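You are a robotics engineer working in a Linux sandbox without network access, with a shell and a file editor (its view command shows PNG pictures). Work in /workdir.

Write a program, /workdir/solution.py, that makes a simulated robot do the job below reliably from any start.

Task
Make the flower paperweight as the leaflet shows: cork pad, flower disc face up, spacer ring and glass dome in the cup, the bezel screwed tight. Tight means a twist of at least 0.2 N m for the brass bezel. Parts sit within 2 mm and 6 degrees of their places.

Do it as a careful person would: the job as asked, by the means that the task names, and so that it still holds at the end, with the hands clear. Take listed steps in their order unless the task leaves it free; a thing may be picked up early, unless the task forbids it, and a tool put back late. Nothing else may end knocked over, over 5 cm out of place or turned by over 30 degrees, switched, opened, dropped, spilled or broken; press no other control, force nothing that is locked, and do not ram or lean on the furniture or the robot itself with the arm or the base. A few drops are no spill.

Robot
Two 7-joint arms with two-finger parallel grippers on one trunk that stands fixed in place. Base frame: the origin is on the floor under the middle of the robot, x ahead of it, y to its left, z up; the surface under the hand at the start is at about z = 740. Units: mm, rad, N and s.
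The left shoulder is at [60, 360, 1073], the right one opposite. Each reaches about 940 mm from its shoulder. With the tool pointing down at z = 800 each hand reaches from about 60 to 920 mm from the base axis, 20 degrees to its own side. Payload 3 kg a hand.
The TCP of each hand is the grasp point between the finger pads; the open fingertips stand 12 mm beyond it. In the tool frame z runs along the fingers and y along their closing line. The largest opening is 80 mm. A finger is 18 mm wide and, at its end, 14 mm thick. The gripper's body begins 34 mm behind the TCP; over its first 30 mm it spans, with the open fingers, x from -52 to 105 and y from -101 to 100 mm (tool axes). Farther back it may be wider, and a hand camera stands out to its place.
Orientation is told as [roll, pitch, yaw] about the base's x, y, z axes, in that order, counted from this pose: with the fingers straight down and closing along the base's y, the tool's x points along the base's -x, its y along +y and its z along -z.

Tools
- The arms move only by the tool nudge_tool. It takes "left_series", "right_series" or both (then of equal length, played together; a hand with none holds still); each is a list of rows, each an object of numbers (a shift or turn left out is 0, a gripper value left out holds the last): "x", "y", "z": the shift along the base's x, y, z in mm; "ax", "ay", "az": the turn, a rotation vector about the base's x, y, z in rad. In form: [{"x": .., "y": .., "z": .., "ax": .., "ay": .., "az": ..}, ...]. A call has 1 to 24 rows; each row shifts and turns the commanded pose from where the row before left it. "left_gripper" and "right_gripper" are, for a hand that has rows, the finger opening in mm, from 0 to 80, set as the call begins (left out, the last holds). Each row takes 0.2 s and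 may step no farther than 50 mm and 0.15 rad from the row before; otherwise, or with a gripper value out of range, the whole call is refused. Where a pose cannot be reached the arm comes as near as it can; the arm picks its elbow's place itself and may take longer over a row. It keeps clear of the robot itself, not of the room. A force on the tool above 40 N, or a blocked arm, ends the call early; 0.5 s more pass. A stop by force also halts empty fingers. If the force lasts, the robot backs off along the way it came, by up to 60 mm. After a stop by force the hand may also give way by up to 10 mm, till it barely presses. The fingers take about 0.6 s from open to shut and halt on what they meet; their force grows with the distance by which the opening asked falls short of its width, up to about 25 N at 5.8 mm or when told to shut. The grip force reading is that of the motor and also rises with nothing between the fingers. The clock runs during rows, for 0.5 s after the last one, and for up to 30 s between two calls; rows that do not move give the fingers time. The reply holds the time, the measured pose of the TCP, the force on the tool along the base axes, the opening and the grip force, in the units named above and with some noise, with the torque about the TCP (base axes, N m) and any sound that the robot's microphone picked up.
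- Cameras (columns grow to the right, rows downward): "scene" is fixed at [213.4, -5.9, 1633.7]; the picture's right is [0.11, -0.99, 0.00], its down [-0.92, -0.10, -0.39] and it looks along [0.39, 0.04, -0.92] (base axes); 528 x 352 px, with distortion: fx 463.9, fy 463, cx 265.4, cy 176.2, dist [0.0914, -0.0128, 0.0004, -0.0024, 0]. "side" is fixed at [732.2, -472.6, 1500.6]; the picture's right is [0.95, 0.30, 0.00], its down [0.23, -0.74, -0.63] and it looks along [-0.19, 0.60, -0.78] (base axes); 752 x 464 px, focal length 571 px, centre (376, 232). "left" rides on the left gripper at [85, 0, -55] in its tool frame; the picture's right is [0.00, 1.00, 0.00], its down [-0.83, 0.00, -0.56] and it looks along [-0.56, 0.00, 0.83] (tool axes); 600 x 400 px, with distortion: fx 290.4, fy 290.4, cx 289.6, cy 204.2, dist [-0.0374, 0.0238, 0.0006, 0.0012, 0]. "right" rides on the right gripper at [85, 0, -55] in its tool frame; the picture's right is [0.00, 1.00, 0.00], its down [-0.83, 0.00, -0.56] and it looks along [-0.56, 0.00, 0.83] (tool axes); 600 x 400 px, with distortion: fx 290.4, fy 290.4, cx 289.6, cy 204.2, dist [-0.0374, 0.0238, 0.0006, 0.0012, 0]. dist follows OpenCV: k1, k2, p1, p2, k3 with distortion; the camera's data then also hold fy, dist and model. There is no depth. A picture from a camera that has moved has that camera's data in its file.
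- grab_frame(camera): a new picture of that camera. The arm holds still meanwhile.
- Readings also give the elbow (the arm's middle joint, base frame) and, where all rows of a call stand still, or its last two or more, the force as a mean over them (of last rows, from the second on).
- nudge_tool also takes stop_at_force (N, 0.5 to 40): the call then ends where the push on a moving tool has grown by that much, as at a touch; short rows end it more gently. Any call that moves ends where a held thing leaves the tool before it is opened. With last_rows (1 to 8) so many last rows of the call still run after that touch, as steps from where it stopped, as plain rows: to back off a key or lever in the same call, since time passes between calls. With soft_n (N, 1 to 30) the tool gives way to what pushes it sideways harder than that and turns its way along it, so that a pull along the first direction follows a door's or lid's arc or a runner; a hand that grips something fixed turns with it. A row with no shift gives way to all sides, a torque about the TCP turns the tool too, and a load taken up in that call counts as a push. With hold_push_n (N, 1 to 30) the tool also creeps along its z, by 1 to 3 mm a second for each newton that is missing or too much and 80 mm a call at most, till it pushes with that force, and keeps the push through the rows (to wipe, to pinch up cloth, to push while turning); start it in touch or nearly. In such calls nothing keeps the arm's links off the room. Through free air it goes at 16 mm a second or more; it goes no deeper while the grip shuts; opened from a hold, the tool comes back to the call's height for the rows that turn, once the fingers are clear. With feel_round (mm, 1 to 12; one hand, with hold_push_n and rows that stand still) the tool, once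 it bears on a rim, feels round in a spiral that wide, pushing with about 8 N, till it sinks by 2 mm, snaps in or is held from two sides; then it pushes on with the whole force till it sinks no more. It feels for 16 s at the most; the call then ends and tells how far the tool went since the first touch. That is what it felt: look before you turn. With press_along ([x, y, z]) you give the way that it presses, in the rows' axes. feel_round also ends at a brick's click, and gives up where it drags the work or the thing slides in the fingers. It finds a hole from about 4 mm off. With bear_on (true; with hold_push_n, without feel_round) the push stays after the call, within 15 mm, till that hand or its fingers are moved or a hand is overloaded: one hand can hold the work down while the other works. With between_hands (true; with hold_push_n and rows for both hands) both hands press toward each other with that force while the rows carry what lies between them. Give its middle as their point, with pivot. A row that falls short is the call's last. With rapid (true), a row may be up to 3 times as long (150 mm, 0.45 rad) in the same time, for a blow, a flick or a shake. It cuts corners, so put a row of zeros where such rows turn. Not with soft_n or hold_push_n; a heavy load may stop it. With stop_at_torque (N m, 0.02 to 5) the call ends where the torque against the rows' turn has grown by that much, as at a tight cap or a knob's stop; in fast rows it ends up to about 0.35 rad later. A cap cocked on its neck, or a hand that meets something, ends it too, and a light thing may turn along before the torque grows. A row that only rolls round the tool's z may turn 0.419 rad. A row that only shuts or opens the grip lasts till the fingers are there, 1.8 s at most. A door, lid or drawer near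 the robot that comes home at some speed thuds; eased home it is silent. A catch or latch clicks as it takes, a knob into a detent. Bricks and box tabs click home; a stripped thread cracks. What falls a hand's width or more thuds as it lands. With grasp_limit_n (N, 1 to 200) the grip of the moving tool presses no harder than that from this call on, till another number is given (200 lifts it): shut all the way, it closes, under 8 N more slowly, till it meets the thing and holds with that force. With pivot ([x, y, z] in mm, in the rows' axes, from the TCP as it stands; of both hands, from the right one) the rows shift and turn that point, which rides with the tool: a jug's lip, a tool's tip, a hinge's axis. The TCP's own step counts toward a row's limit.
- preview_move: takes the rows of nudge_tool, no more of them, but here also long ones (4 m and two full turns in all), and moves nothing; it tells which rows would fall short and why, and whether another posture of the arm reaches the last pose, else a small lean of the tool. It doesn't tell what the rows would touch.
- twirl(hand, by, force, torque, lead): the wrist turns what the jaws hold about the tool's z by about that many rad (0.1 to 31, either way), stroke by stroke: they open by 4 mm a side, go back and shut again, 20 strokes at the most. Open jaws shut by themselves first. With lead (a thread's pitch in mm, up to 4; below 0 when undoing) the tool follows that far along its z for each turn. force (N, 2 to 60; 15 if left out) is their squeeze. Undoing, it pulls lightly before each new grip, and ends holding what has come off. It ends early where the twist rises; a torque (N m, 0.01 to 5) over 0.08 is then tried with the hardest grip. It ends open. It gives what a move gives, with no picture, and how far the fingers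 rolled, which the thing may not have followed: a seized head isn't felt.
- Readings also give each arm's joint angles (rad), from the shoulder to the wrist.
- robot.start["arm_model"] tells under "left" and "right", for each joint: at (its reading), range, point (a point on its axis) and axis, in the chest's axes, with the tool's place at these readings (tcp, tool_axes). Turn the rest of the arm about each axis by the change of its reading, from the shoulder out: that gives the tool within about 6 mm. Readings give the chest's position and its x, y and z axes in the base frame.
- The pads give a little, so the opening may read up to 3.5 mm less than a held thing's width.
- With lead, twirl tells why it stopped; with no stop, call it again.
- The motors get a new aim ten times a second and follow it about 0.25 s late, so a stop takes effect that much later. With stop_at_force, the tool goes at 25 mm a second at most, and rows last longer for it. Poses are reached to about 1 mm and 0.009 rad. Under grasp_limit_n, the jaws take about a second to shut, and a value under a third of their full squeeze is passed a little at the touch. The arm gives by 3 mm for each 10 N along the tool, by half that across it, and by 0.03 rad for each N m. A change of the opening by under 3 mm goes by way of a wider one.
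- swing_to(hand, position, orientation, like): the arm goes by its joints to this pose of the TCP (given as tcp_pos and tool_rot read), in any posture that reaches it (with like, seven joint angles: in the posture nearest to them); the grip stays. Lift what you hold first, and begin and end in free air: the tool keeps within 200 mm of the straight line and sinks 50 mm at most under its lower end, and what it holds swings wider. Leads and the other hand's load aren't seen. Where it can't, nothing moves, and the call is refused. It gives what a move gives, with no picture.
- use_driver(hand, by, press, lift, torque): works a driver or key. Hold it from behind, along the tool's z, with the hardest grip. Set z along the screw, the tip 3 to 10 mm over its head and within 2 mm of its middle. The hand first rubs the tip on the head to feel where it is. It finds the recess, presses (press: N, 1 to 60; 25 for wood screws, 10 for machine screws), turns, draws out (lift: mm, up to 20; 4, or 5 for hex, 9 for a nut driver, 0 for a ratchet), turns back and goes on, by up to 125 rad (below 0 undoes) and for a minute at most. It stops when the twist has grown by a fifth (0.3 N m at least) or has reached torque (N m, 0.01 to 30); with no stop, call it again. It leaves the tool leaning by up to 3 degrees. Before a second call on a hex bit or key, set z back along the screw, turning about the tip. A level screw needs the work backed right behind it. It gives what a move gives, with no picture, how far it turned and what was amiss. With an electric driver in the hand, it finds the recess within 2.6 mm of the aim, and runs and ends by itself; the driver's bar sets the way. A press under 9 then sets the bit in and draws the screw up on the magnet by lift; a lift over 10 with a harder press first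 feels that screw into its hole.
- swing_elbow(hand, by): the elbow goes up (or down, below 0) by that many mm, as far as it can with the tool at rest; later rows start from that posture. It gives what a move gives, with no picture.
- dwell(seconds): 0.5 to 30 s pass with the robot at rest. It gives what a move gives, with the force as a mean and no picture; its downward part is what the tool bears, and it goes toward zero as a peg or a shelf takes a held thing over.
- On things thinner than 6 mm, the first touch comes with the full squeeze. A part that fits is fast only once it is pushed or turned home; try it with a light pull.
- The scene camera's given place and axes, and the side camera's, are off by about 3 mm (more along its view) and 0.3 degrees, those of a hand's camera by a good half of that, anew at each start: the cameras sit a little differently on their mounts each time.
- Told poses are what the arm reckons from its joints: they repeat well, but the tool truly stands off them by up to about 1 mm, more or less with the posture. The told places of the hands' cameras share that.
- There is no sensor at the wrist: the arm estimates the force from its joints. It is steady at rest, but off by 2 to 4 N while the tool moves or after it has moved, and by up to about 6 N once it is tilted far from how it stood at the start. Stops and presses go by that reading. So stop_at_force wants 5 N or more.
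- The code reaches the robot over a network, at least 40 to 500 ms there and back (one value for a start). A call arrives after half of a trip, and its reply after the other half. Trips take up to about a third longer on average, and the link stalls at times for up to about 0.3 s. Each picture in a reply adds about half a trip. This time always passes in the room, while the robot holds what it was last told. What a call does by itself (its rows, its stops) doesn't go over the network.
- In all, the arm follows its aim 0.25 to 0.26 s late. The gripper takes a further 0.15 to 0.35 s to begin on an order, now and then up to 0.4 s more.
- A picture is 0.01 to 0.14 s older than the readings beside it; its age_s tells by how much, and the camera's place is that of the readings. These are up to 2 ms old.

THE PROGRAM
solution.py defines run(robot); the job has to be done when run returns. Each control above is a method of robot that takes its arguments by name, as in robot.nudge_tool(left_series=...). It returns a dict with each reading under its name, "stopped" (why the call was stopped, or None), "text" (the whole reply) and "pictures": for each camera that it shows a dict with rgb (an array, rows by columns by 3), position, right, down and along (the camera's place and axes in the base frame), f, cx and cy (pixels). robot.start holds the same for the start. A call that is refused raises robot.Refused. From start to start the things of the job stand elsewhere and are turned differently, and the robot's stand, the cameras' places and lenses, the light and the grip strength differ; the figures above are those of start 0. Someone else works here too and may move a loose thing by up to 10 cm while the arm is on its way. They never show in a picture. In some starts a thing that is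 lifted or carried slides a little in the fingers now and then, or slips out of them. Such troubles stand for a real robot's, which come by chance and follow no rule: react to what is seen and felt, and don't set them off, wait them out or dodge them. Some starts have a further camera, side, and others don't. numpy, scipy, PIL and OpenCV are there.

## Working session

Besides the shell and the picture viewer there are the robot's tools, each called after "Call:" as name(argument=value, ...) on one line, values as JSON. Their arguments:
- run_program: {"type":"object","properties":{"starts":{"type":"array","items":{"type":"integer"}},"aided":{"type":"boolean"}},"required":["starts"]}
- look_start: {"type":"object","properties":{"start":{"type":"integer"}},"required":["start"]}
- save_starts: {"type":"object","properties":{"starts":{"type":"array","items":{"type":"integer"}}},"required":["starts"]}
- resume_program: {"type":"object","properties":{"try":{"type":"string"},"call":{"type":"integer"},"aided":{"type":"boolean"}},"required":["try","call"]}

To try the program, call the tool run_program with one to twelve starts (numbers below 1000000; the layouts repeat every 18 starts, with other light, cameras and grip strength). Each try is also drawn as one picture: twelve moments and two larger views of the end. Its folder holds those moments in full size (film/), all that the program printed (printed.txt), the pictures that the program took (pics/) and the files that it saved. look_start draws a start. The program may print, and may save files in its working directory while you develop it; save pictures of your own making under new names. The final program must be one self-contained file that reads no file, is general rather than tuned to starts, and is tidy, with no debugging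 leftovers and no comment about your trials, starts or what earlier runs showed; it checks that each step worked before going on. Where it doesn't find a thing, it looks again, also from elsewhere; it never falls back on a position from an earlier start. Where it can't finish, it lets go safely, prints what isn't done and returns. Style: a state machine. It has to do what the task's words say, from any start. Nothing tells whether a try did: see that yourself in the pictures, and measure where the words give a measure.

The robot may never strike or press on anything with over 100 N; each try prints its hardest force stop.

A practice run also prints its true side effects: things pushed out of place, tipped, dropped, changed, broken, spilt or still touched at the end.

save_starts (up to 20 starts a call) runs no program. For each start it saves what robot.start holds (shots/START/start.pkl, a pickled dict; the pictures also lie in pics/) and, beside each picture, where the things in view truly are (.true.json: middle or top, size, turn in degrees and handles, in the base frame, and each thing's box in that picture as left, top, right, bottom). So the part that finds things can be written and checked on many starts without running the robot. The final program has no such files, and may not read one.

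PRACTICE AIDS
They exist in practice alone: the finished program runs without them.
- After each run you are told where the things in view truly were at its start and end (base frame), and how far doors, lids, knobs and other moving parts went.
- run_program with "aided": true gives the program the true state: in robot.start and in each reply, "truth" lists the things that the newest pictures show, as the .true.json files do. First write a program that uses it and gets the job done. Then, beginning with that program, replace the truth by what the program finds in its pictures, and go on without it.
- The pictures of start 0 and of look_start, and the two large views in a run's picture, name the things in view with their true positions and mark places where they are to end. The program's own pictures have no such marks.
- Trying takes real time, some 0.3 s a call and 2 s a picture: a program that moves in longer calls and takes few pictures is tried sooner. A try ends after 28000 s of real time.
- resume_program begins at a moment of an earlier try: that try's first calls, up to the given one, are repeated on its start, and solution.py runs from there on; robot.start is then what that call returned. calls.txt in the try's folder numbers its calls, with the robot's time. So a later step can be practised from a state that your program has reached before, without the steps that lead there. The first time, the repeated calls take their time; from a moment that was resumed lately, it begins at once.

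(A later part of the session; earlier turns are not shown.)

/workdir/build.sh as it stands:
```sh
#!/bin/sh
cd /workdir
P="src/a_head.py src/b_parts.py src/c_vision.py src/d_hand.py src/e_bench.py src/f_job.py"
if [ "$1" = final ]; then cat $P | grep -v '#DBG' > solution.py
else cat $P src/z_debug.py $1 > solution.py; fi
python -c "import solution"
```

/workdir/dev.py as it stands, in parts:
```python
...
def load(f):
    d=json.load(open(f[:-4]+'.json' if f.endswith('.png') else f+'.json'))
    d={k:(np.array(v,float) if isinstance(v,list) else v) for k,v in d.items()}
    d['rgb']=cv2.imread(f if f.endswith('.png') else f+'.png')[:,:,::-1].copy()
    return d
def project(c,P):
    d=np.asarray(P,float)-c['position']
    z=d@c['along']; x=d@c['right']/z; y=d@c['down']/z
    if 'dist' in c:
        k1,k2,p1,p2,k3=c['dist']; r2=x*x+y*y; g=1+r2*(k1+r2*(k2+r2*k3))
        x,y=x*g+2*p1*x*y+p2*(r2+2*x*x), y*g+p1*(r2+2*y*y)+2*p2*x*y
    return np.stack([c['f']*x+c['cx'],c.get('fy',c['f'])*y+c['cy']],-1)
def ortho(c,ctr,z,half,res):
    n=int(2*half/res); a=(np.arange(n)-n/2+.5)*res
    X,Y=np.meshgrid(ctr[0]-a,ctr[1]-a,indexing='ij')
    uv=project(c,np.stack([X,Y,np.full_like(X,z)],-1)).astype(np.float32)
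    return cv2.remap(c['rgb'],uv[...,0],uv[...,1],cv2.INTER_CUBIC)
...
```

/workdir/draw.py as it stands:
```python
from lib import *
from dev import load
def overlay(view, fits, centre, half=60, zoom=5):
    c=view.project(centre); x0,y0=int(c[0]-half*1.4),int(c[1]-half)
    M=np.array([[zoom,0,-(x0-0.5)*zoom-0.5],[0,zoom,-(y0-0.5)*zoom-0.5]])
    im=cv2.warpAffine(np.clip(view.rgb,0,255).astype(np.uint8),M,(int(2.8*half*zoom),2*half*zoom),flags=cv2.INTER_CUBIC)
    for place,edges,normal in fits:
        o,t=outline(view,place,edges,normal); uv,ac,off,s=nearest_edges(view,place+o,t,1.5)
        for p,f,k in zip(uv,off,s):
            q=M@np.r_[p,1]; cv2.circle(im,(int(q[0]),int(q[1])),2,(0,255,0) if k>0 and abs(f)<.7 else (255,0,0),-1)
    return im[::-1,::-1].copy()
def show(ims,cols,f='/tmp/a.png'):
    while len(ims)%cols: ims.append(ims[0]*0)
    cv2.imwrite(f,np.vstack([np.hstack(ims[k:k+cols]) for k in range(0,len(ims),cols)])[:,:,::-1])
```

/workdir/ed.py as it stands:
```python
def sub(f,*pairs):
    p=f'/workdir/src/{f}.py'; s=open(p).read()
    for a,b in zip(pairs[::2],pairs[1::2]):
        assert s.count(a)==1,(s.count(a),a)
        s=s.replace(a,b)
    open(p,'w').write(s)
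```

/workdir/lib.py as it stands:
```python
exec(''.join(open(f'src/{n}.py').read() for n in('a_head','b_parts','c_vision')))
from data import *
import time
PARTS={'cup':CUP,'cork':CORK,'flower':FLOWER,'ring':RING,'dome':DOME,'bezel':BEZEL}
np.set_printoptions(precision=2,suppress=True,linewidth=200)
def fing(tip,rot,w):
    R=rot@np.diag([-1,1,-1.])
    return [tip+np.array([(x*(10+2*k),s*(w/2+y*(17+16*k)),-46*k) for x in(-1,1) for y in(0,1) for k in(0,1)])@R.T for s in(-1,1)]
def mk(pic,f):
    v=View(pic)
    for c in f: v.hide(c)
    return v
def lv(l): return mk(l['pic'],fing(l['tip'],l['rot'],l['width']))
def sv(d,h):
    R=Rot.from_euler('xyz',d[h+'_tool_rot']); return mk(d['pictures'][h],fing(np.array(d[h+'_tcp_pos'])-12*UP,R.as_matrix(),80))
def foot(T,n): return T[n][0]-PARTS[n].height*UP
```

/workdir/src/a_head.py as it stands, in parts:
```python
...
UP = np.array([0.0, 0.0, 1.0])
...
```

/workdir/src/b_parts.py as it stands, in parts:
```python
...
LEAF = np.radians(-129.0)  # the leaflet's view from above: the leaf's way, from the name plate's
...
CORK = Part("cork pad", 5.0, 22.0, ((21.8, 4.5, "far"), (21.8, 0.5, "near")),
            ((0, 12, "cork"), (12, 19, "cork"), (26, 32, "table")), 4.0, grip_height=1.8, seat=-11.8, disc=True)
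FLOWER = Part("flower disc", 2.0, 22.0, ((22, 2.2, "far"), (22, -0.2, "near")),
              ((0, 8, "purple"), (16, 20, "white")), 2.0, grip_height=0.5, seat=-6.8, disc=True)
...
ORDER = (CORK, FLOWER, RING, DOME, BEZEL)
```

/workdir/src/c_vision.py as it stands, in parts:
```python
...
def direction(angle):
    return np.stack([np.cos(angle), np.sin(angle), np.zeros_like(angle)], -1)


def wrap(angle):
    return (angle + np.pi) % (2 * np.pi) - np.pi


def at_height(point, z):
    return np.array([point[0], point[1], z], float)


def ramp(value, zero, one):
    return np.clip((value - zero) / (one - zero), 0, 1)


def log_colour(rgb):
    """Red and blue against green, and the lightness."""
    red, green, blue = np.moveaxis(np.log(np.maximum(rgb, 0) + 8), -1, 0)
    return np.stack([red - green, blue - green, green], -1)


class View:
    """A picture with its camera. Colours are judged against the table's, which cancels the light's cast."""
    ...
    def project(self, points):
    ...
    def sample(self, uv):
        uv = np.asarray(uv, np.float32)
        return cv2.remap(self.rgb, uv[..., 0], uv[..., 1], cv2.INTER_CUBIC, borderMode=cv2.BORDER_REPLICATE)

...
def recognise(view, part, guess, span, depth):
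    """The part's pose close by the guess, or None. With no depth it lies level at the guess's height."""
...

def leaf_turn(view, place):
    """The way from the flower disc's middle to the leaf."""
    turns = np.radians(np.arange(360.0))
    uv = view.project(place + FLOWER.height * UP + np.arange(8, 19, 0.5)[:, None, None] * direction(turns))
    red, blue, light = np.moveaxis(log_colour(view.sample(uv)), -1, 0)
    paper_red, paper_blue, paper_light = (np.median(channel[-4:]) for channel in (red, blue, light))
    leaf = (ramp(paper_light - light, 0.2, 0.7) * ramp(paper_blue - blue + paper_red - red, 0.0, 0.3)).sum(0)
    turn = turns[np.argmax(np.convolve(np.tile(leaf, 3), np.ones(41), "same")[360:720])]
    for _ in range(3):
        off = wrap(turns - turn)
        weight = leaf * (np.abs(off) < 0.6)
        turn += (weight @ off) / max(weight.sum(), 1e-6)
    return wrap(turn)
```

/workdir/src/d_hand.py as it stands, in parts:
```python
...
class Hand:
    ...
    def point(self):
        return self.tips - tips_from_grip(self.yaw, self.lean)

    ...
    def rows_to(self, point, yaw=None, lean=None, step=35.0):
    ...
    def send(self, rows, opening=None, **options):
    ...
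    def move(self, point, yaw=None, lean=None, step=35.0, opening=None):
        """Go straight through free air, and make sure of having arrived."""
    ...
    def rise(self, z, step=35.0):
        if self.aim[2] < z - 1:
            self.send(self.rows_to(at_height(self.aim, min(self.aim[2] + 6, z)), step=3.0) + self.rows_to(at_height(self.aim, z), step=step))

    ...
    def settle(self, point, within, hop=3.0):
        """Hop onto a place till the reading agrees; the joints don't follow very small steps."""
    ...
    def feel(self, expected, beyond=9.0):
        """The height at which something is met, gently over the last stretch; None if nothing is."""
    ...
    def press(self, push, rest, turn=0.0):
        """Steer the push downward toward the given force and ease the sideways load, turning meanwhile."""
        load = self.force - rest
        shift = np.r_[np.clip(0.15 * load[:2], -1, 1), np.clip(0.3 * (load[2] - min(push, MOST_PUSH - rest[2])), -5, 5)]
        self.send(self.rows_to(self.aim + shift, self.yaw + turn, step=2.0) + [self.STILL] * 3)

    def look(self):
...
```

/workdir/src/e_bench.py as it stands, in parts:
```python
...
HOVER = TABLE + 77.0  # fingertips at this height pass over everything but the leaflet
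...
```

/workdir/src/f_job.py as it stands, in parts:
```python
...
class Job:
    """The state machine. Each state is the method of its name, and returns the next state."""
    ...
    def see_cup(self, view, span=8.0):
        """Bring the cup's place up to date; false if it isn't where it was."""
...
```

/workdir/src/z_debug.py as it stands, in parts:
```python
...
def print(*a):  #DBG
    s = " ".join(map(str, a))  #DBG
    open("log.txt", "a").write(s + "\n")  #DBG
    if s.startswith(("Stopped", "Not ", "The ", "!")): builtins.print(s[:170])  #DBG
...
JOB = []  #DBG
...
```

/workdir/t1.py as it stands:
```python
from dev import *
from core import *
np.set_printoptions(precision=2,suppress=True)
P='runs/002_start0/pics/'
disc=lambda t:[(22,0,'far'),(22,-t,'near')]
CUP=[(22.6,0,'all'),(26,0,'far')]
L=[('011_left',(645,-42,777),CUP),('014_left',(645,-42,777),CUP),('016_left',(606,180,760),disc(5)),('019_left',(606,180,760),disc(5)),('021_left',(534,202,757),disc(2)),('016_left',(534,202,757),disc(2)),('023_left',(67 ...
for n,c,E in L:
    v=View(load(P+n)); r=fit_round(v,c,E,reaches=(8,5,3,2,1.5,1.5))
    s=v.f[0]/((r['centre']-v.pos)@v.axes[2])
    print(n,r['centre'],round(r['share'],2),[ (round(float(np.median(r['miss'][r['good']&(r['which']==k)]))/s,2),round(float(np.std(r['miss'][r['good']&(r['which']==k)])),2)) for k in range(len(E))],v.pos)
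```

```bash
cd /workdir && cat > lk.py <<'E'
import pickle,glob,sys,numpy as np
from dev import load
def looks(run):
    L=pickle.load(open(f'runs/{run}/looks.pkl','rb'))
    P=sorted(f for f in glob.glob(f'runs/{run}/pics/*.png') if not f.split('/')[-1].startswith('000'))
    C=[int(l.split()[0]) for l in open(f'runs/{run}/calls.txt') if 'grab_frame' in l]
    assert len(P)==len(L),(len(P),len(L))
    for k,(l,p) in enumerate(zip(L,P)): l['file']=p; l['k']=k; l['call']=C[k] if len(C)==len(L) else None; l['run']=run
    return L
if __name__=='__main__':
    for l in looks(sys.argv[1]): print(l['k'],l['call'],l['file'].split('/')[-1],l['state'],l['placed'],l['holding'],None if l['cup'] is None else np.round(l['cup'],1),round(l['yaw'],2),l['lean'],round(l['lid'],1))
E
python lk.py 019_start31 | sed -n '18,40p'; python lk.py 019_start35 | sed -n '10,16p'; grep mount runs/019_start{31,35}/log.txt; tail -5 runs/019_start31/calls.txt
```

```text
17 99 124_left.png CHECK 2 False [594.  -58.5 775.5] 0.48 0.0 0.0
18 101 127_left.png PICK 3 False [594.3 -58.4 775.1] -0.65 0.0 0.0
19 111 138_left.png PLACE 3 True [594.3 -58.4 775.1] -0.74 0.0 0.0
20 122 151_left.png CHECK 3 False [594.6 -58.8 775.1] -0.74 0.0 0.0
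21 129 159_right.png PICK 4 False [594.6 -58.8 775.1] 0.13 0.0 0.0
22 138 169_right.png PLACE 4 True [594.6 -58.8 775.1] 0.13 0.0 0.0
23 150 182_right.png CHECK 4 False [593.  -56.5 775.1] 0.13 0.0 0.0
24 152 184_right.png SCREW 5 False [593.  -56.5 775.1] 1.27 0.0 8.9
25 163 197_right.png SCREW 5 False [593.8 -56.8 775.1] 1.27 0.0 9.2
26 172 207_right.png SCREW 5 False [593.5 -57.3 775.1] 1.27 0.0 8.5
27 181 216_right.png SCREW 5 False [593.6 -57.  775.1] 1.27 0.0 8.3
28 190 226_right.png SCREW 5 False [593.9 -56.8 775.1] 1.27 0.0 8.1
29 199 236_right.png SCREW 5 False [594.  -56.8 775.1] 1.27 0.0 7.5
30 208 246_right.png SCREW 5 False [594.4 -56.3 775.1] 1.27 0.0 7.4
31 217 256_right.png SCREW 5 False [594.5 -56.5 775.1] 1.27 0.0 7.0
32 226 266_right.png SCREW 5 False [594.6 -56.3 775.1] 1.27 0.0 6.7
33 235 275_right.png TIGHTEN 5 False [594.9 -56.2 775.1] 1.27 0.0 6.2
34 247 288_left.png SCREW 5 False [595.1 -55.9 775.1] 0.1 0.0 6.0
35 258 300_left.png TIGHTEN 5 False [596.3 -57.3 775.3] 0.1 0.0 6.4
36 274 317_left.png TIGHTEN 5 False [595.8 -56.5 775.3] 0.1 0.0 6.2
37 290 334_left.png TIGHTEN 5 False [596.4 -56.7 775.3] 0.1 0.0 6.1
38 306 351_left.png TIGHTEN 5 False [596.5 -56.2 775.3] 0.1 0.0 6.2
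39 322 368_left.png TIGHTEN 5 False [596.7 -55.6 775.3] 0.1 0.0 6.2
9 38 048_left.png PLACE 0 True [591.8  90.9 775.3] 0.31 0.0 0.0
10 47 060_left.png CHECK 0 False [591.4  90.8 775.8] 0.31 0.0 0.0
11 54 069_left.png PICK 1 False [591.6  90.8 775.5] -2.84 0.0 0.0
12 64 082_left.png PLACE 1 True [591.6  90.8 775.5] -0.27 0.0 0.0
13 74 094_left.png CHECK 1 False [591.4  90.7 775.5] -0.29 0.0 0.0
14 80 102_left.png PICK 2 False [591.6  91.  775.6] 0.31 0.0 0.0
15 91 115_left.png PLACE 2 True [591.6  91.  775.6] 0.31 0.0 0.0
runs/019_start31/log.txt:   mount [ 2.4000e-01 -4.9000e-01  3.5000e-01  5.9323e+02 -5.6790e+01]
runs/019_start31/log.txt:   mount [ 6.3000e-01  1.1200e+00  7.0000e-02  5.9432e+02 -5.8640e+01]
runs/019_start35/log.txt:   mount [ 2.0000e-01 -4.5000e-01 -1.6900e+00  5.9236e+02  8.8550e+01]
runs/019_start35/log.txt:   mount [ 2.2700e+00  2.7000e-01 -2.6100e+00  5.9177e+02  9.0910e+01]
431 812.5 s nudge_tool
432 814.3 s nudge_tool
433 815.7 s nudge_tool
434 819.8 s nudge_tool
435 821.1 s dwell
```

```bash
cd /workdir && mkdir -p exp && cat > exp/t.py <<'E'

def run(robot):
    import builtins
    P = builtins.print
    np.set_printoptions(precision=2, suppress=True, linewidth=200)
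    robot.start.setdefault("arm_model", {s: {"point": [[60, y, 0]]} for s, y in (("left", 360), ("right", -360))})
    j = Job(robot); JOB.append(j); b = j.bench; h = j.hand = j.hands[1]
    h.mount = np.array([0.24, -0.49, 0.35]); h.calibrated = True; h.rim = 775.1
    b.cup = np.array([594.6, -56.3, 775.1]); b.turn = np.radians(142.5); b.placed = list(ORDER); b.lid = h.point[2] - 5 - 775.1
    raw = {}
    rd = h.read
    def read(r): rd(r); raw["T"] = np.array(r["right_ft_torque"])
    h.read = read
    def begin(push):
        h.move(h.aim, 1.27); j.see_cup(h.look(), 2.5)
        top = b.cup + b.lid * UP
        h.send(h.rows_to(top + 2 * UP) + [h.STILL] * 3); rest = h.force; T0 = raw["T"]
        felt = h.feel(top[2]); b.lid = felt - b.cup[2]; out = []
        for _ in range(4):
            h.send(h.rows_to(h.aim + np.clip(0.22 * (h.force[2] - rest[2] - push), -5, 5) * UP, step=2.0) + [h.STILL] * 3); out.append((round(h.aim[2] - felt, 1), round(h.force[2] - rest[2], 1)))
        P("lid", round(b.lid, 2), "cup", b.cup, round(np.degrees(b.turn), 1), "rest", rest, T0, out, "T", raw["T"], "F", h.force - rest)
        return rest, felt
    def end(felt): h.send(h.rows_to(at_height(b.cup, felt + 5), step=5.0))
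    def steps(push, still, n=8):
        rest, felt = begin(push); R = []
        for _ in range(n):
            h.send(h.rows_to(h.aim + np.clip(0.15 * (h.force[2] - rest[2] - push), -1, 1) * UP, h.yaw - 1.5 / n) + [h.STILL] * still)
            R.append(np.r_[h.force - rest, raw["T"]])
        R = np.array(R); P(" still", still, "Tz", R[:, 5], round(R[:, 5].mean(), 3), "meanF", R[:, :3].mean(0), "meanT", R[:, 3:5].mean(0), "sdF", R[:, :3].std(0)); end(felt)
    def stop(push, limit):
        rest, felt = begin(push); y0 = h.yaw; t0 = h.twist
        rows = [r for k in range(1, 21) for r in h.rows_to(h.aim, y0 - 0.04 * k)]
        try: h.send(rows, stop_at_torque=limit); s = "no stop"
        except Stopped as e: s = str(e)[:90]
        P(" limit", limit, s, "turned", round(y0 - h.yaw, 2), "Tz", t0, h.twist); h.lean = 0.0; end(felt)
    EXP(steps, stop)
E
cp exp/t.py exp/t1.py; cat >> exp/t1.py <<'E'
def EXP(steps, stop):
    steps(30, 0); stop(30, 0.15); stop(30,0.25); steps(30, 3); steps(30,0); steps(30,0); steps(30,0); steps(30,0); steps(30,0);steps(30,3); steps(30,0); stop(30, 0.25); stop(30, 0.35); stop(30, 0.45); stop(30, 0.6); steps(15,0)
E
./build.sh exp/t1.py
```

```text
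(no output)
```

Call:
resume_program(try="019_start31", call=179)

```text
start 31: the program ran to its end; ended at 725 s after 230 calls; force stops 0; side effects: none; picture: runs/020_start31/film.png
truly, at the start (base frame, mm): marble base middle [573.0, -43.0, 757.0], turned 143.0 degrees; cork pad middle [596.0, 140.0, 754.0], turned -62.0 degrees; flower disc middle [530.0, 104.0, 753.0], turned -62.0 degrees; spacer ring middle [662.0, 176.0, 753.0], turned -62.0 degrees; glass dome middle [503.0, -194.0, 755.0], turned -147.0 degrees; brass bezel middle [699.0, -215.0, 746.0], turned -96.0 degrees; disc rest middle [596.0, 140.0, 746.0], turned -62.0 degrees; letter n block middle [560.0, -385.0, 752.0], turned -92.0 degrees; leaflet middle [844.0, 10.0, 873.0], turned -90.0 degrees; letter t block middle [630.0, -320.0, 752.0], turned -93.0 degrees; letter h block middle [635.0, -385.0, 752.0], turned -86.0 degrees; fern block middle [706.0, -355.0, 752.0], turned -88.0 degrees
truly, at the end (base frame, mm): marble base middle [582.0, -33.0, 757.0], turned 143.0 degrees; cork pad middle [602.0, -48.0, 765.0], turned -61.0 degrees; flower disc middle [602.0, -48.0, 769.0], turned 144.0 degrees; spacer ring middle [602.0, -48.0, 772.0], turned -48.0 degrees; glass dome middle [602.0, -48.0, 788.0], turned -147.0 degrees; brass bezel middle [602.0, -48.0, 775.0], turned -96.0 degrees; disc rest middle [597.0, 140.0, 746.0], turned -61.0 degrees; leaflet middle [844.0, 10.0, 873.0], turned -90.0 degrees; letter t block middle [630.0, -320.0, 752.0], turned -93.0 degrees; fern block middle [706.0, -355.0, 752.0], turned -88.0 degrees; letter h block middle [635.0, -385.0, 752.0], turned -86.0 degrees; letter n block middle [560.0, -385.0,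 752.0], turned -92.0 degrees
t64(-11.5), np.float64(23.9)), (np.float64(-12.8), np.float64(25.6))] T [-0.12  0.22  0.07] F [-5.6 -3.6 25.6]
 still 3 Tz [0.21 0.26 0.29 0.38 0.32 0.43 0.48 0.38] 0.344 meanF [ 5.17 -1.61 26.72] meanT [-0.27  0.16] sdF [3.35 1.45 1.7 ]
lid 6.0 cup [600.36 -49.3  775.1 ] 143.2 rest [-1.5  2.   0.1] [-0.22 -0.08  0.22] [(np.float64(-5.0), np.float64(10.7)), (np.float64(-9.2), np.float64(18.4)), (np.float64(-11.8), np.float64(25.0)), (np.float64(-12.9), np.float64(27.3))] T [-0.06  0.23  0.21] F [-6.4 -7.6 27.3]
 still 0 Tz [0.22 0.24 0.39 0.15 0.29 0.4  0.51 0.45] 0.331 meanF [ 3.49 -3.44 27.09] meanT [-0.33  0.01] sdF [2.99 1.54 1.68]
lid 5.8 cup [600.17 -49.03 775.1 ] 142.8 rest [-1.3  1.7  0.2] [-0.1  -0.17  0.09] [(np.float64(-5.0), np.float64(9.6)), (np.float64(-9.5), np.float64(18.2)), (np.float64(-12.1), np.float64(24.3)), (np.float64(-13.3), np.float64(27.0))] T [-0.14  0.21  0.14] F [-8.  -7.6 27. ]
 limit 0.25 stopped in row 2 (right hand): the torque grew by the amount asked; the commanded pose is  turned 0.01 Tz 0.14 0.14
lid 6.0 cup [600.83 -48.26 775.1 ] 142.8 rest [-0.1  0.3 -0.8] [-0.09 -0.09  0.04] [(np.float64(-5.0), np.float64(11.0)), (np.float64(-9.2), np.float64(18.7)), (np.float64(-11.7), np.float64(23.8)), (np.float64(-13.0), np.float64(26.2))] T [-0.34  0.16  0.09] F [-8.2 -4.2 26.2]
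 limit 0.35 stopped in row 2 (right hand): the torque grew by the amount asked; the commanded pose is  turned 0.01 Tz 0.09 0.04
lid 6.1 cup [600.99 -48.61 775.1 ] 142.8 rest [1.2 0.7 1. ] [-0.13  0.06  0.03] [(np.float64(-5.0), np.float64(11.8)), (np.float64(-9.0), np.float64(20.5)), (np.float64(-11.1), np.float64(23.5)), (np.float64(-12.5), np.float64(25.8))] T [-0.37  0.33  0.2 ] F [-9.2 -5.2 25.8]
 limit 0.45 no stop turned 0.8 Tz 0.2 0.33
lid 6.1 cup [601.61 -47.92 775.1 ] 142.8 rest [-0.7  1.9  0.5] [-0.19 -0.19  0.17] [(np.float64(-5.0), np.float64(10.4)), (np.float64(-9.3), np.float64(19.8)), (np.float64(-11.6), np.float64(24.2)), (np.float64(-12.8), np.float64(25.9))] T [-0.3   0.56  0.24] F [-6.3 -6.  25.9]
 limit 0.6 no stop turned 0.8 Tz 0.24 0.3
lid 6.0 cup [602.32 -47.48 775.1 ] 142.5 rest [-1.2  1.   2.3] [ 0.01 -0.16  0.  ] [(np.float64(-3.6), np.float64(4.4)), (np.float64(-5.9), np.float64(12.4)), (np.float64(-6.5), np.float64(12.3)), (np.float64(-7.1), np.float64(13.4))] T [-0.13  0.22 -0.03] F [-0.8 -2.8 13.4]
 still 0 Tz [0.24 0.26 0.33 0.34 0.35 0.2  0.25 0.31] 0.285 meanF [ 1.63 -2.35 12.83] meanT [-0.18  0.04] sdF [2.78 1.52 1.6 ]
```

```bash
cd /workdir && sed 's/np.float64//g' runs/020_start31/printed.txt | cut -c1-230
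```

```text
lid 7.94 cup [593.94 -56.58 775.1 ] 142.8 rest [-0.7  0.9  1.7] [-0.09 -0.08  0.03] [((-5.0), (9.3)), ((-9.6), (17.9)), ((-12.2), (23.7)), ((-13.6), (25.5))] T [-0.31  0.1   0.13] F [-10.4  -4.3  25.5]
 still 0 Tz [-0.03 -0.01  0.06  0.03  0.04  0.07  0.14  0.03] 0.041 meanF [-8.82 -7.05 29.43] meanT [-0.32  0.18] sdF [1.02 1.19 1.65]
lid 7.44 cup [595.19 -56.05 775.1 ] 142.8 rest [0.8 2.2 0.1] [-0.21  0.12  0.03] [((-5.0), (10.8)), ((-9.2), (19.5)), ((-11.5), (26.9)), ((-12.2), (26.7))] T [-0.25  0.14  0.2 ] F [-11.4  -5.2  26.7]
 limit 0.15 no stop turned 0.8 Tz 0.2 -0.04
lid 7.5 cup [595.96 -55.17 775.1 ] 143.2 rest [-1.   1.4  1. ] [-0.05 -0.16  0.  ] [((-5.0), (10.0)), ((-9.4), (18.4)), ((-12.0), (24.0)), ((-13.3), (25.4))] T [-0.1   0.21  0.17] F [-6.9 -6.7 25.4]
 limit 0.25 no stop turned 0.8 Tz 0.17 0.22
lid 7.3 cup [596.73 -54.53 775.1 ] 143.0 rest [-1.7  2.1  0.8] [-0.18 -0.07  0.06] [((-5.0), (11.4)), ((-9.1), (19.4)), ((-11.4), (24.4)), ((-12.7), (25.7))] T [-0.37 -0.1   0.19] F [-8.4 -5.  25.7]
 still 3 Tz [ 0.04  0.01  0.08  0.23  0.09 -0.03  0.2   0.06] 0.085 meanF [-5.86 -7.55 28.9 ] meanT [-0.3   0.04] sdF [1.05 1.54 1.47]
lid 6.9 cup [598.03 -53.57 775.1 ] 143.0 rest [-0.3  1.  -0.2] [ 0.01 -0.11  0.04] [((-5.0), (10.4)), ((-9.3), (19.3)), ((-11.7), (24.8)), ((-12.8), (28.3))] T [-0.43 -0.08  0.08] F [-8.8 -4.2 28.3]
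 still 0 Tz [-0.05  0.    0.22  0.15  0.12 -0.03  0.03  0.03] 0.059 meanF [-9.22 -7.59 29.1 ] meanT [-0.23  0.05] sdF [1.27 0.95 1.95]
lid 6.6 cup [599.33 -52.59 775.1 ] 143.5 rest [-0.4  1.7  1.9] [-0.2  -0.25 -0.03] [((-5.0), (8.2)), ((-9.8), (18.5)), ((-12.3), (23.1)), ((-13.8), (26.9))] T [-0.19  0.    0.  ] F [-8.7 -6.9 26.9]
 still 0 Tz [-0.05 -0.11  0.06  0.04  0.23  0.33  0.16  0.11] 0.096 meanF [-9.65 -7.69 28.68] meanT [-0.33 -0.03] sdF [1.57 1.78 1.68]
lid 6.0 cup [600.49 -51.86 775.1 ] 143.7 rest [-0.4  0.4  0.7] [-0.18 -0.03 -0.03] [((-5.0), (11.3)), ((-9.1), (20.4)), ((-11.2), (22.9)), ((-12.8), (26.5))] T [-0.15  0.26 -0.01] F [-7.5 -3.5 26.5]
 still 0 Tz [0.1  0.24 0.34 0.38 0.48 0.46 0.4  0.52] 0.365 meanF [-0.15 -3.86 27.45] meanT [-0.23  0.03] sdF [6.2  1.55 1.77]
lid 6.0 cup [600.44 -50.94 775.1 ] 144.0 rest [-0.5  1.4 -2.7] [-0.28 -0.2   0.19] [((-5.0), (13.5)), ((-8.6), (20.3)), ((-10.8), (26.7)), ((-11.5), (26.7))] T [-0.34 -0.06  0.05] F [-6.4 -4.7 26.7]
 still 0 Tz [0.16 0.36 0.19 0.3  0.33 0.36 0.53 0.49] 0.34 meanF [ 2.03 -4.14 26.96] meanT [-0.21 -0.  ] sdF [2.86 1.79 1.48]
lid 6.1 cup [600.55 -50.52 775.1 ] 143.5 rest [-0.8  2.7  1. ] [-0.26 -0.23  0.01] [((-5.0), (11.7)), ((-9.0), (19.8)), ((-11.3), (23.7)), ((-12.7), (24.0))] T [0.07 0.21 0.17] F [-4.8 -8.7 24. ]
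 still 0 Tz [0.36 0.2  0.37 0.31 0.44 0.6  0.55 0.44] 0.409 meanF [ 2.23 -5.2  26.81] meanT [-0.36 -0.03] sdF [4.46 1.29 1.94]
lid 6.0 cup [600.6  -50.15 775.1 ] 142.8 rest [-1.2 -0.2  0.8] [-0.08 -0.2   0.01] [((-5.0), (11.2)), ((-9.1), (19.4)), ((-11.5), (23.9)), ((-12.8), (25.6))] T [-0.12  0.22  0.07] F [-5.6 -3.6 25.6]
 still 3 Tz [0.21 0.26 0.29 0.38 0.32 0.43 0.48 0.38] 0.344 meanF [ 5.17 -1.61 26.72] meanT [-0.27  0.16] sdF [3.35 1.45 1.7 ]
lid 6.0 cup [600.36 -49.3  775.1 ] 143.2 rest [-1.5  2.   0.1] [-0.22 -0.08  0.22] [((-5.0), (10.7)), ((-9.2), (18.4)), ((-11.8), (25.0)), ((-12.9), (27.3))] T [-0.06  0.23  0.21] F [-6.4 -7.6 27.3]
 still 0 Tz [0.22 0.24 0.39 0.15 0.29 0.4  0.51 0.45] 0.331 meanF [ 3.49 -3.44 27.09] meanT [-0.33  0.01] sdF [2.99 1.54 1.68]
lid 5.8 cup [600.17 -49.03 775.1 ] 142.8 rest [-1.3  1.7  0.2] [-0.1  -0.17  0.09] [((-5.0), (9.6)), ((-9.5), (18.2)), ((-12.1), (24.3)), ((-13.3), (27.0))] T [-0.14  0.21  0.14] F [-8.  -7.6 27. ]
 limit 0.25 stopped in row 2 (right hand): the torque grew by the amount asked; the commanded pose is  turned 0.01 Tz 0.14 0.14
lid 6.0 cup [600.83 -48.26 775.1 ] 142.8 rest [-0.1  0.3 -0.8] [-0.09 -0.09  0.04] [((-5.0), (11.0)), ((-9.2), (18.7)), ((-11.7), (23.8)), ((-13.0), (26.2))] T [-0.34  0.16  0.09] F [-8.2 -4.2 26.2]
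 limit 0.35 stopped in row 2 (right hand): the torque grew by the amount asked; the commanded pose is  turned 0.01 Tz 0.09 0.04
lid 6.1 cup [600.99 -48.61 775.1 ] 142.8 rest [1.2 0.7 1. ] [-0.13  0.06  0.03] [((-5.0), (11.8)), ((-9.0), (20.5)), ((-11.1), (23.5)), ((-12.5), (25.8))] T [-0.37  0.33  0.2 ] F [-9.2 -5.2 25.8]
 limit 0.45 no stop turned 0.8 Tz 0.2 0.33
lid 6.1 cup [601.61 -47.92 775.1 ] 142.8 rest [-0.7  1.9  0.5] [-0.19 -0.19  0.17] [((-5.0), (10.4)), ((-9.3), (19.8)), ((-11.6), (24.2)), ((-12.8), (25.9))] T [-0.3   0.56  0.24] F [-6.3 -6.  25.9]
 limit 0.6 no stop turned 0.8 Tz 0.24 0.3
lid 6.0 cup [602.32 -47.48 775.1 ] 142.5 rest [-1.2  1.   2.3] [ 0.01 -0.16  0.  ] [((-3.6), (4.4)), ((-5.9), (12.4)), ((-6.5), (12.3)), ((-7.1), (13.4))] T [-0.13  0.22 -0.03] F [-0.8 -2.8 13.4]
 still 0 Tz [0.24 0.26 0.33 0.34 0.35 0.2  0.25 0.31] 0.285 meanF [ 1.63 -2.35 12.83] meanT [-0.18  0.04] sdF [2.78 1.52 1.6 ]
```

```bash
cd /workdir && cat > t11.py <<'E'
from draw import *
from lk import looks
from dev import ortho
ims=[]
for s in (35,22,23,21):
    for l in looks(f'019_start{s}'):
        if l['placed']==1 and l['state'] in('PLACE','CHECK') or l['placed']==2 and l['state']=='CHECK':
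            p=load(l['file']); p['position']=l['pos']; v=View(p)
            if l['state']=='PLACE':
                c=recognise(v,FLOWER,l['point']-.5*UP,6,3)
                if c is None: continue
                c=c.place
            else: c=l['cup']-6.8*UP
            t=leaf_turn(v,c); im=ortho(p,c,c[2]+2,28,0.2)
            q=(140-int(95*np.sin(t)),140-int(95*np.cos(t))); cv2.line(im,(140,140),q,(255,0,0),1)
            cv2.putText(im,f"{s} {l['state']} {np.degrees(wrap(t-LEAF)):.0f} b{np.degrees(l['turn']):.0f}",(3,14),0,.5,(255,255,0),1); ims.append(im)
show(ims,3)
E
python t11.py >/dev/null
```

```text
(no output)
```

View /tmp/a.png

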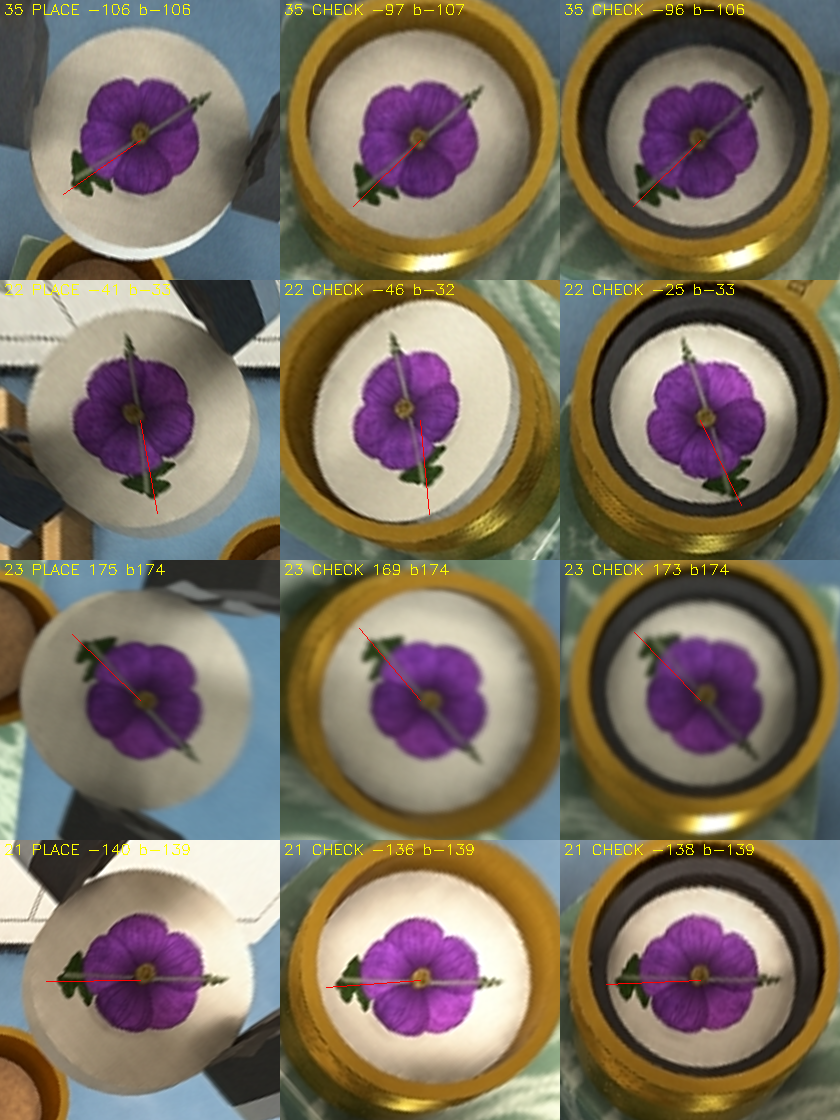

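```bash
cd /workdir && cat > exp/f.py <<'E'

def run(robot):
    import builtins
    P = builtins.print
    np.set_printoptions(precision=2, suppress=True, linewidth=200)
    robot.start.setdefault("arm_model", {s: {"point": [[60, y, 0]]} for s, y in (("left", 360), ("right", -360))})
    j = Job(robot); JOB.append(j); b = j.bench; h = j.hand = j.hands[0]
    h.mount = np.array([2.27, 0.27, -2.61]); h.calibrated = True; h.rim = 775.5
    b.cup = np.array([591.6, 91.0, 775.5]); b.turn = np.radians(-106.7); b.placed = [CORK]
    y0 = h.yaw
    def leaf():
        h.move(at_height(b.cup, HOVER), y0, opening=64.0); v = h.look(); j.see_cup(v)
        P("   leaf", round(float(np.degrees(wrap(leaf_turn(v, b.cup - 6.8 * UP) - LEAF - b.turn))), 1), b.cup)
    leaf()
    for opening, push, turn in ((0, 6, -0.2), (8, 6, -0.2), (8, 12, 0.2), (0, 12, 0.2), (8, 8, -0.1), (8, 8, 0.1), (8, 8, 0.4)):
        h.move(at_height(b.cup, HOVER), opening=opening)
        h.settle(b.cup + 2 * UP, (0.4, 0.4, 1.5)); rest = h.force
        felt = h.feel(b.cup[2] - 4.8)
        h.press(push, rest); h.press(push, rest); f = h.force - rest
        h.press(push, rest, turn)
        P(opening, push, round(np.degrees(turn)), "felt", round(float(felt - b.cup[2]), 1), f, h.force - rest)
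        h.rise(HOVER); leaf()
E
./build.sh exp/f.py
```

```text
(no output)
```

Call:
resume_program(try="019_start35", call=74)

```text
start 35: the program ran to its end; ended at 252 s after 74 calls; force stops 0; side effects: none; picture: runs/021_start35/film.png
truly, at the start (base frame, mm): marble base middle [586.0, 67.0, 757.0], turned -106.0 degrees; cork pad middle [670.0, 218.0, 754.0], turned -72.0 degrees; flower disc middle [598.0, 195.0, 753.0], turned -72.0 degrees; spacer ring middle [741.0, 241.0, 753.0], turned -72.0 degrees; glass dome middle [663.0, -132.0, 755.0], turned -137.0 degrees; brass bezel middle [556.0, -122.0, 746.0], turned 170.0 degrees; disc rest middle [670.0, 218.0, 746.0], turned -72.0 degrees; letter t block middle [680.0, -270.0, 752.0], turned -93.0 degrees; letter n block middle [610.0, -335.0, 752.0], turned -92.0 degrees; letter h block middle [685.0, -335.0, 752.0], turned -86.0 degrees; fern block middle [756.0, -305.0, 752.0], turned -88.0 degrees; leaflet middle [894.0, 60.0, 873.0], turned -90.0 degrees; type chase middle [700.0, -480.0, 747.0], turned -90.0 degrees
truly, at the end (base frame, mm): marble base middle [586.0, 67.0, 757.0], turned -106.0 degrees; flower disc middle [593.0, 90.0, 769.0], turned -85.0 degrees; spacer ring middle [741.0, 241.0, 753.0], turned -72.0 degrees; glass dome middle [663.0, -132.0, 755.0], turned -137.0 degrees; brass bezel middle [556.0, -122.0, 746.0], turned 170.0 degrees; disc rest middle [670.0, 218.0, 746.0], turned -72.0 degrees; leaflet middle [894.0, 60.0, 873.0], turned -90.0 degrees; letter n block middle [610.0, -335.0, 752.0], turned -92.0 degrees; type chase middle [700.0, -480.0, 747.0], turned -90.0 degrees; letter h block middle [685.0, -335.0, 752.0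], turned -86.0 degrees; letter t block middle [680.0, -270.0, 752.0], turned -93.0 degrees; fern block middle [756.0, -305.0, 752.0], turned -88.0 degrees; daisy block middle [756.0, -645.0, 752.0], turned -88.0 degrees
   leaf 11.7 [591.61  90.94 775.26]
0 6 -11 felt -4.6 [ 0.3 -0.8  4.1] [1.  0.6 4.1]
   leaf 4.2 [591.49  90.85 775.2 ]
8 6 -11 felt -4.4 [-1.2 -0.2  5.5] [ 1.7 -2.4  3.8]
   leaf -4.9 [591.61  90.99 775.08]
8 12 11 felt -4.5 [-2.4  1.6  8.8] [-1.   0.6 10.7]
   leaf 3.1 [591.37  91.05 775.28]
0 12 11 felt -4.6 [-1.9  2.1  8.7] [ 0.   0.2 10.3]
   leaf 6.3 [591.42  91.   775.3 ]
8 8 -6 felt -4.4 [-0.9  0.7  5.7] [-0.4 -0.2  6.3]
   leaf 2.0 [591.37  91.22 775.33]
8 8 6 felt -4.7 [0.2 0.3 5.3] [-0.9  1.5  8. ]
   leaf 6.6 [591.56  91.09 775.34]
8 8 23 felt -4.5 [-0.4  1.2  7.4] [-1.2  2.6  7.2]
   leaf 22.2 [591.61  91.03 775.32]
```

```bash
cd /workdir && python - <<'E'
from ed import sub
sub('c_vision',
'''    """The way from the flower disc's middle to the leaf."""
    turns = np.radians(np.arange(360.0))
    uv = view.project(place + FLOWER.height * UP + np.arange(8, 19, 0.5)[:, None, None] * direction(turns))
''','''    """The way from the blossom's middle to the leaf."""
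    turns = np.radians(np.arange(360.0))
    radii = np.arange(0.25, 18, 0.5)[:, None]
    sheet = radii[..., None] * direction(turns)
    red, blue, _ = np.moveaxis(log_colour(view.sample(view.project(place + FLOWER.height * UP + sheet))) - view.table, -1, 0)
    blossom = radii * np.maximum(ramp(red + blue, 0.3, 0.8), radii < 6)
    middle = place + FLOWER.height * UP + (blossom[..., None] * sheet).sum((0, 1)) / blossom.sum()
    uv = view.project(middle + sheet[16:])
''')
E
cat > t11.py <<'E'
from draw import *
from lk import looks
import io,contextlib
T0={20:-85,21:-92,22:-89,23:-120,25:-89,26:-76,27:-88,30:-69,31:-62,33:-98,34:-96,35:-72}
T1={20:1,21:1,22:3,23:0,25:-2,26:1,27:-1,30:1,31:1,33:-1,34:1,35:9}
for s in T0:
    out=[]
    for l in looks(f'019_start{s}'):
        if l['placed']==1 and l['state'] in('PICK','CHECK') or l['placed']==2 and l['state']=='CHECK':
            p=load(l['file']); p['position']=l['pos']; v=View(p)
            if l['state']=='PICK':
                with contextlib.redirect_stdout(io.StringIO()): c=recognise(v,FLOWER,l['poses']['flower disc'],10,3)
                if c is None: continue
                c=c.place; t0=np.radians(T0[s])
            else: c=l['cup']-6.8*UP; t0=l['turn']+np.radians(T1[s])
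            out.append((l['state'][0],[round(float(np.degrees(wrap(leaf_turn(v,c+d)-LEAF-t0))),1) for d in (0,np.array([1,1,0]),np.array([1,-1,0]))]))
    print(s,out)
E
python t11.py
```

```text
20 [('P', [-0.4, -0.4, -0.4]), ('C', [-1.1, -1.1, -1.1]), ('C', [-3.0, -3.1, -3.1])]
21 [('P', [1.4, 1.5, 1.4]), ('C', [2.7, 2.7, 2.7]), ('C', [3.1, 3.1, 3.1])]
22 [('P', [-1.1, -1.2, -1.1]), ('C', [-3.2, -3.2, -3.2]), ('C', [0.9, 0.8, 0.8])]
23 [('P', [0.6, 0.6, 0.5]), ('P', [2.8, 2.8, 2.8]), ('P', [-3.5, -3.5, -3.5]), ('C', [1.5, 1.5, 1.5]), ('C', [4.6, 4.6, 4.6])]
25 [('P', [2.1, 2.1, 2.1]), ('P', [36.2, 36.3, 36.3]), ('C', [0.9, 0.9, 0.9]), ('C', [1.5, 1.4, 1.5])]
26 [('P', [1.0, 1.0, 1.0]), ('C', [2.1, 2.1, 2.1]), ('C', [0.7, 0.7, 0.8])]
27 [('P', [1.8, 1.8, 1.9]), ('C', [3.3, 3.4, 3.3]), ('C', [3.3, 3.2, 3.2])]
30 [('P', [0.2, 0.2, 0.2]), ('C', [1.5, 1.5, 1.5]), ('C', [0.9, 0.8, 0.9])]
31 [('P', [0.8, 0.8, 0.8]), ('C', [1.3, 1.3, 1.4]), ('C', [0.4, 0.4, 0.4])]
33 [('P', [-0.0, -0.0, 0.0]), ('C', [6.7, 6.9, 6.7]), ('C', [3.0, 3.0, 3.1]), ('C', [3.4, 3.4, 3.5])]
34 [('P', [2.0, 2.0, 2.0]), ('C', [1.8, 1.8, 1.8]), ('C', [-0.5, -0.5, -0.5])]
35 [('P', [-0.3, -0.4, -0.4]), ('C', [2.6, 2.6, 2.5]), ('C', [2.9, 2.9, 2.9])]
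```

```bash
cd /workdir && python - <<'E'
s=open('src/c_vision.py').read()
s=s[:s.index('def leaf_turn')]+'''def leaf_turn(view, place):
    """The way along the flower's stem, from the bud to the leaf."""
    turns = np.radians(np.arange(360.0))
    uv = view.project(place + FLOWER.height * UP + np.arange(11, 18.1, 0.5)[:, None, None] * direction(turns))
    red, blue, light = np.moveaxis(log_colour(view.sample(uv)), -1, 0)
    paper_red, paper_blue = np.median(red[-4:]), np.median(blue[-4:])
    paper_light = cv2.morphologyEx(np.tile(light, 3), cv2.MORPH_CLOSE, np.ones((1, 61)))[:, 360:720]
    green = (ramp(paper_light - light, 0.15, 0.7) * ramp(paper_blue - blue + paper_red - red, -0.15, 0.15)).sum(0)

    def middle(turn, width):
        for _ in range(3):
            off = wrap(turns - turn)
            weight = green * (np.abs(off) < width)
            turn += (weight @ off) / max(weight.sum(), 1e-6)
        return turn

    leaf = middle(turns[np.argmax(np.convolve(np.tile(green, 3), np.ones(41), "same")[360:720])], 0.6)
    return wrap((leaf + middle(leaf + np.pi, 0.3) - np.pi) / 2)
'''
open('src/c_vision.py','w').write(s)
E
python t11.py
```

```text
20 [('P', [-2.3, -2.5, -2.3]), ('C', [-3.4, -3.4, -3.1]), ('C', [-4.3, -4.5, -3.7])]
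21 [('P', [-2.9, -2.6, -3.0]), ('C', [-1.7, -1.4, -2.3]), ('C', [-2.2, -1.7, -2.2])]
22 [('P', [-2.3, -2.8, -2.5]), ('C', [-11.9, -10.2, -24.1]), ('C', [-2.5, 11.4, -2.7])]
23 [('P', [-2.6, -2.1, -2.7]), ('P', [-1.3, -1.4, -10.7]), ('P', [-6.5, -6.2, -6.8]), ('C', [-3.5, -4.0, -1.8]), ('C', [-1.8, -2.4, -0.8])]
25 [('P', [-2.3, -2.1, -2.4]), ('P', [33.7, 33.5, 33.8]), ('C', [-1.2, -1.4, -2.0]), ('C', [-1.0, -0.8, -1.6])]
26 [('P', [-2.9, -2.5, -3.0]), ('C', [-3.1, -2.2, -2.0]), ('C', [-3.7, -3.6, -3.3])]
27 [('P', [-2.2, -2.3, -2.4]), ('C', [-1.3, -0.8, -0.8]), ('C', [-1.3, -1.0, -1.1])]
30 [('P', [-2.7, -3.2, -2.6]), ('C', [-2.6, -2.9, -3.3]), ('C', [-2.0, -2.4, -2.7])]
31 [('P', [-2.2, -2.5, -2.4]), ('C', [-2.5, -3.6, -2.1]), ('C', [-2.7, -2.7, -3.0])]
33 [('P', [-2.2, -2.4, -2.3]), ('C', [-12.1, 1.2, -13.6]), ('C', [-0.6, -1.0, -1.0]), ('C', [0.2, 20.7, -0.7])]
34 [('P', [-2.1, -1.8, -2.2]), ('C', [-2.5, -3.5, -2.8]), ('C', [-3.2, -3.7, -3.8])]
35 [('P', [-2.6, -2.8, -2.7]), ('C', [-1.6, -1.7, -1.6]), ('C', [-1.9, -1.7, -1.8])]
```

```bash
cd /workdir && sed -n '/PICK flower/,/CHOOSE spacer/p' runs/019_start33/log.txt | grep -v look | cut -c1-120; echo ======; sed -n '/PICK flower/,/CHOOSE spacer/p' runs/019_start23/log.txt | grep -v look| cut -c1-120; echo =====; sed -n '/PICK flower/,/CHOOSE spacer/p' runs/019_start22/log.txt | grep -v look| cut -c1-120
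```

```text
PICK flower disc left
   see flower disc 0.82 [575.9 199.2 752.6] 0.0
   stance -0.13 0.0 0.7 680
   felt [574.55 198.01 740.4 ] [-1.5  0.8  1.8]
   settle 2 [-0.11 -0.44  0.2 ] [0.002 0.004 0.004]
   grip 43.0
PLACE flower disc right
   see flower disc 0.69 [ 663.6 -179.5  817.3] 0.0
   see cup 0.92 [ 667.2 -177.3  774.9] 0.0
   offset [ 0.5   1.88 -0.06] base -66.3 leaf -68.5
   settle 4 [0.07 0.1  0.2 ] [ 0.002  0.001 -0.005]
   felt [ 668.09 -175.28  775.3 ] [ 0.2  0.5 -0.4]
   above expected 0.4
CHECK flower disc right
   see cup 0.57 [ 666.8 -177.8  775.5] 0.0
   felt [ 666.09 -178.68  775.8 ] [-2.5  0.6  0.1]
   above seat 5.7
   see flower disc 1.0 [ 668.9 -176.3  772.7] 8.7
SWEEP_IN flower disc right
   settle 1 [-0.27 -0.99  0.1 ] [ 0.    -0.004  0.   ]
   settle 1 [-0.65 -0.83 -0.  ] [-0.     0.004 -0.002]
CHECK flower disc right
   see cup 0.99 [ 666.7 -177.5  775.3] 0.0
   felt [ 665.35 -179.2   770.9 ] [-0.5  0.7  2.1]
   above seat 0.37
   leaf off -1.8
CHOOSE spacer ring right
======
PICK flower disc left
   see flower disc 0.93 [559.6 192.6 753.5] 0.0
   stance -0.52 0.0 0.4 450
   felt [559.25 192.8  740.4 ] [ 1.3 -0.6  1. ]
   settle 2 [-0.8  -0.56 -0.2 ] [-0.001  0.005  0.002]
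   grip 42.8
PLACE flower disc left
Stopped in PLACE: stopped in row 8 (left hand): the held thing left the tool; the commanded pose is now the measured one
RECOVER flower disc left
SURVEY flower disc left
   cup [626.  -3. 775.] 0.106 leaflet 752.0
   flower disc [574. 151. 740.] 0.283
   spacer ring [690. 118. 752.] 0.306
   glass dome [699. -99. 740.] 0.218
   brass bezel [ 600. -237.  740.] 0.62
CHOOSE flower disc left
PICK flower disc left
   see flower disc 0.97 [572.9 151.7 748.5] 22.6
   stance 1.09 0.0 1.5 477
   settle 4 [-0.17 -0.17 -0.3 ] [ 0.004 -0.002  0.01 ]
   grip 0.0
Stopped in PICK: the flower disc is not in the fingers
RECOVER flower disc left
SURVEY flower disc left
   cup [626.  -3. 775.] 0.108 leaflet 752.0
   flower disc [505. 113. 740.] 0.614
   spacer ring [690. 118. 752.] 0.299
   glass dome [699. -99. 740.] 0.227
   brass bezel [ 599. -237.  740.] 0.619
CHOOSE flower disc left
PICK flower disc left
   see flower disc 0.98 [506.1 112.9 740.2] 0.0
   stance -0.83 0.0 0.5 437
   felt [505.53 114.6  740.3 ] [ 0.7 -0.2  1.5]
   settle 1 [-0.46  0.54 -0.1 ] [ 0.001 -0.004  0.005]
   grip 43.0
PLACE flower disc left
   see flower disc 0.96 [6.267e+02 2.000e-01 8.172e+02] 0.0
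   see cup 0.93 [626.6  -3.  775. ] 0.0
   offset [-1.5  -0.98 -0.46] base 173.5 leaf 174.8
   settle 4 [-0.06 -0.48 -0.31] [-0.004 -0.001  0.01 ]
   felt [625.48  -4.55 775.3 ] [ 1.4  0.5 -0.2]
   above expected 0.29
CHECK flower disc left
   see cup 0.86 [626.8  -2.9 775.4] 0.0
   felt [626.28  -0.95 770.7 ] [ 0.7 -0.7  1.8]
   above seat 0.14
   leaf off 3.8
CHOOSE spacer ring left
=====
PICK flower disc left
   see flower disc 0.94 [682.9 134.2 753.2] 0.0
   stance -0.26 0.18 6.7 555
   felt [683.64 134.41 740.18] [-0.9 -0.4 -0.4]
   settle 4 [-0.   -0.07 -0.1 ] [-0.001  0.    -0.007]
   grip 43.0
PLACE flower disc left
   see flower disc 0.88 [7.713e+02 1.000e-01 8.176e+02] 0.0
   see cup 0.99 [7.693e+02 1.000e-01 7.757e+02] 0.0
   offset [-1.57  0.13  0.5 ] base -32.3 leaf -40.8
   settle 4 [-0.14  0.17  0.25] [-0.001 -0.002 -0.007]
   felt [ 7.6760e+02 -3.0000e-01  7.7538e+02] [-0.4 -0.6  2.5]
   above expected -0.35
CHECK flower disc left
   see cup 0.83 [7.695e+02 7.000e-01 7.753e+02] 0.0
   felt [7.7060e+02 6.0000e-01 7.7078e+02] [-1.8  1.5 -0.8]
   above seat 0.31
   leaf off 11.1
CHOOSE spacer ring left
```

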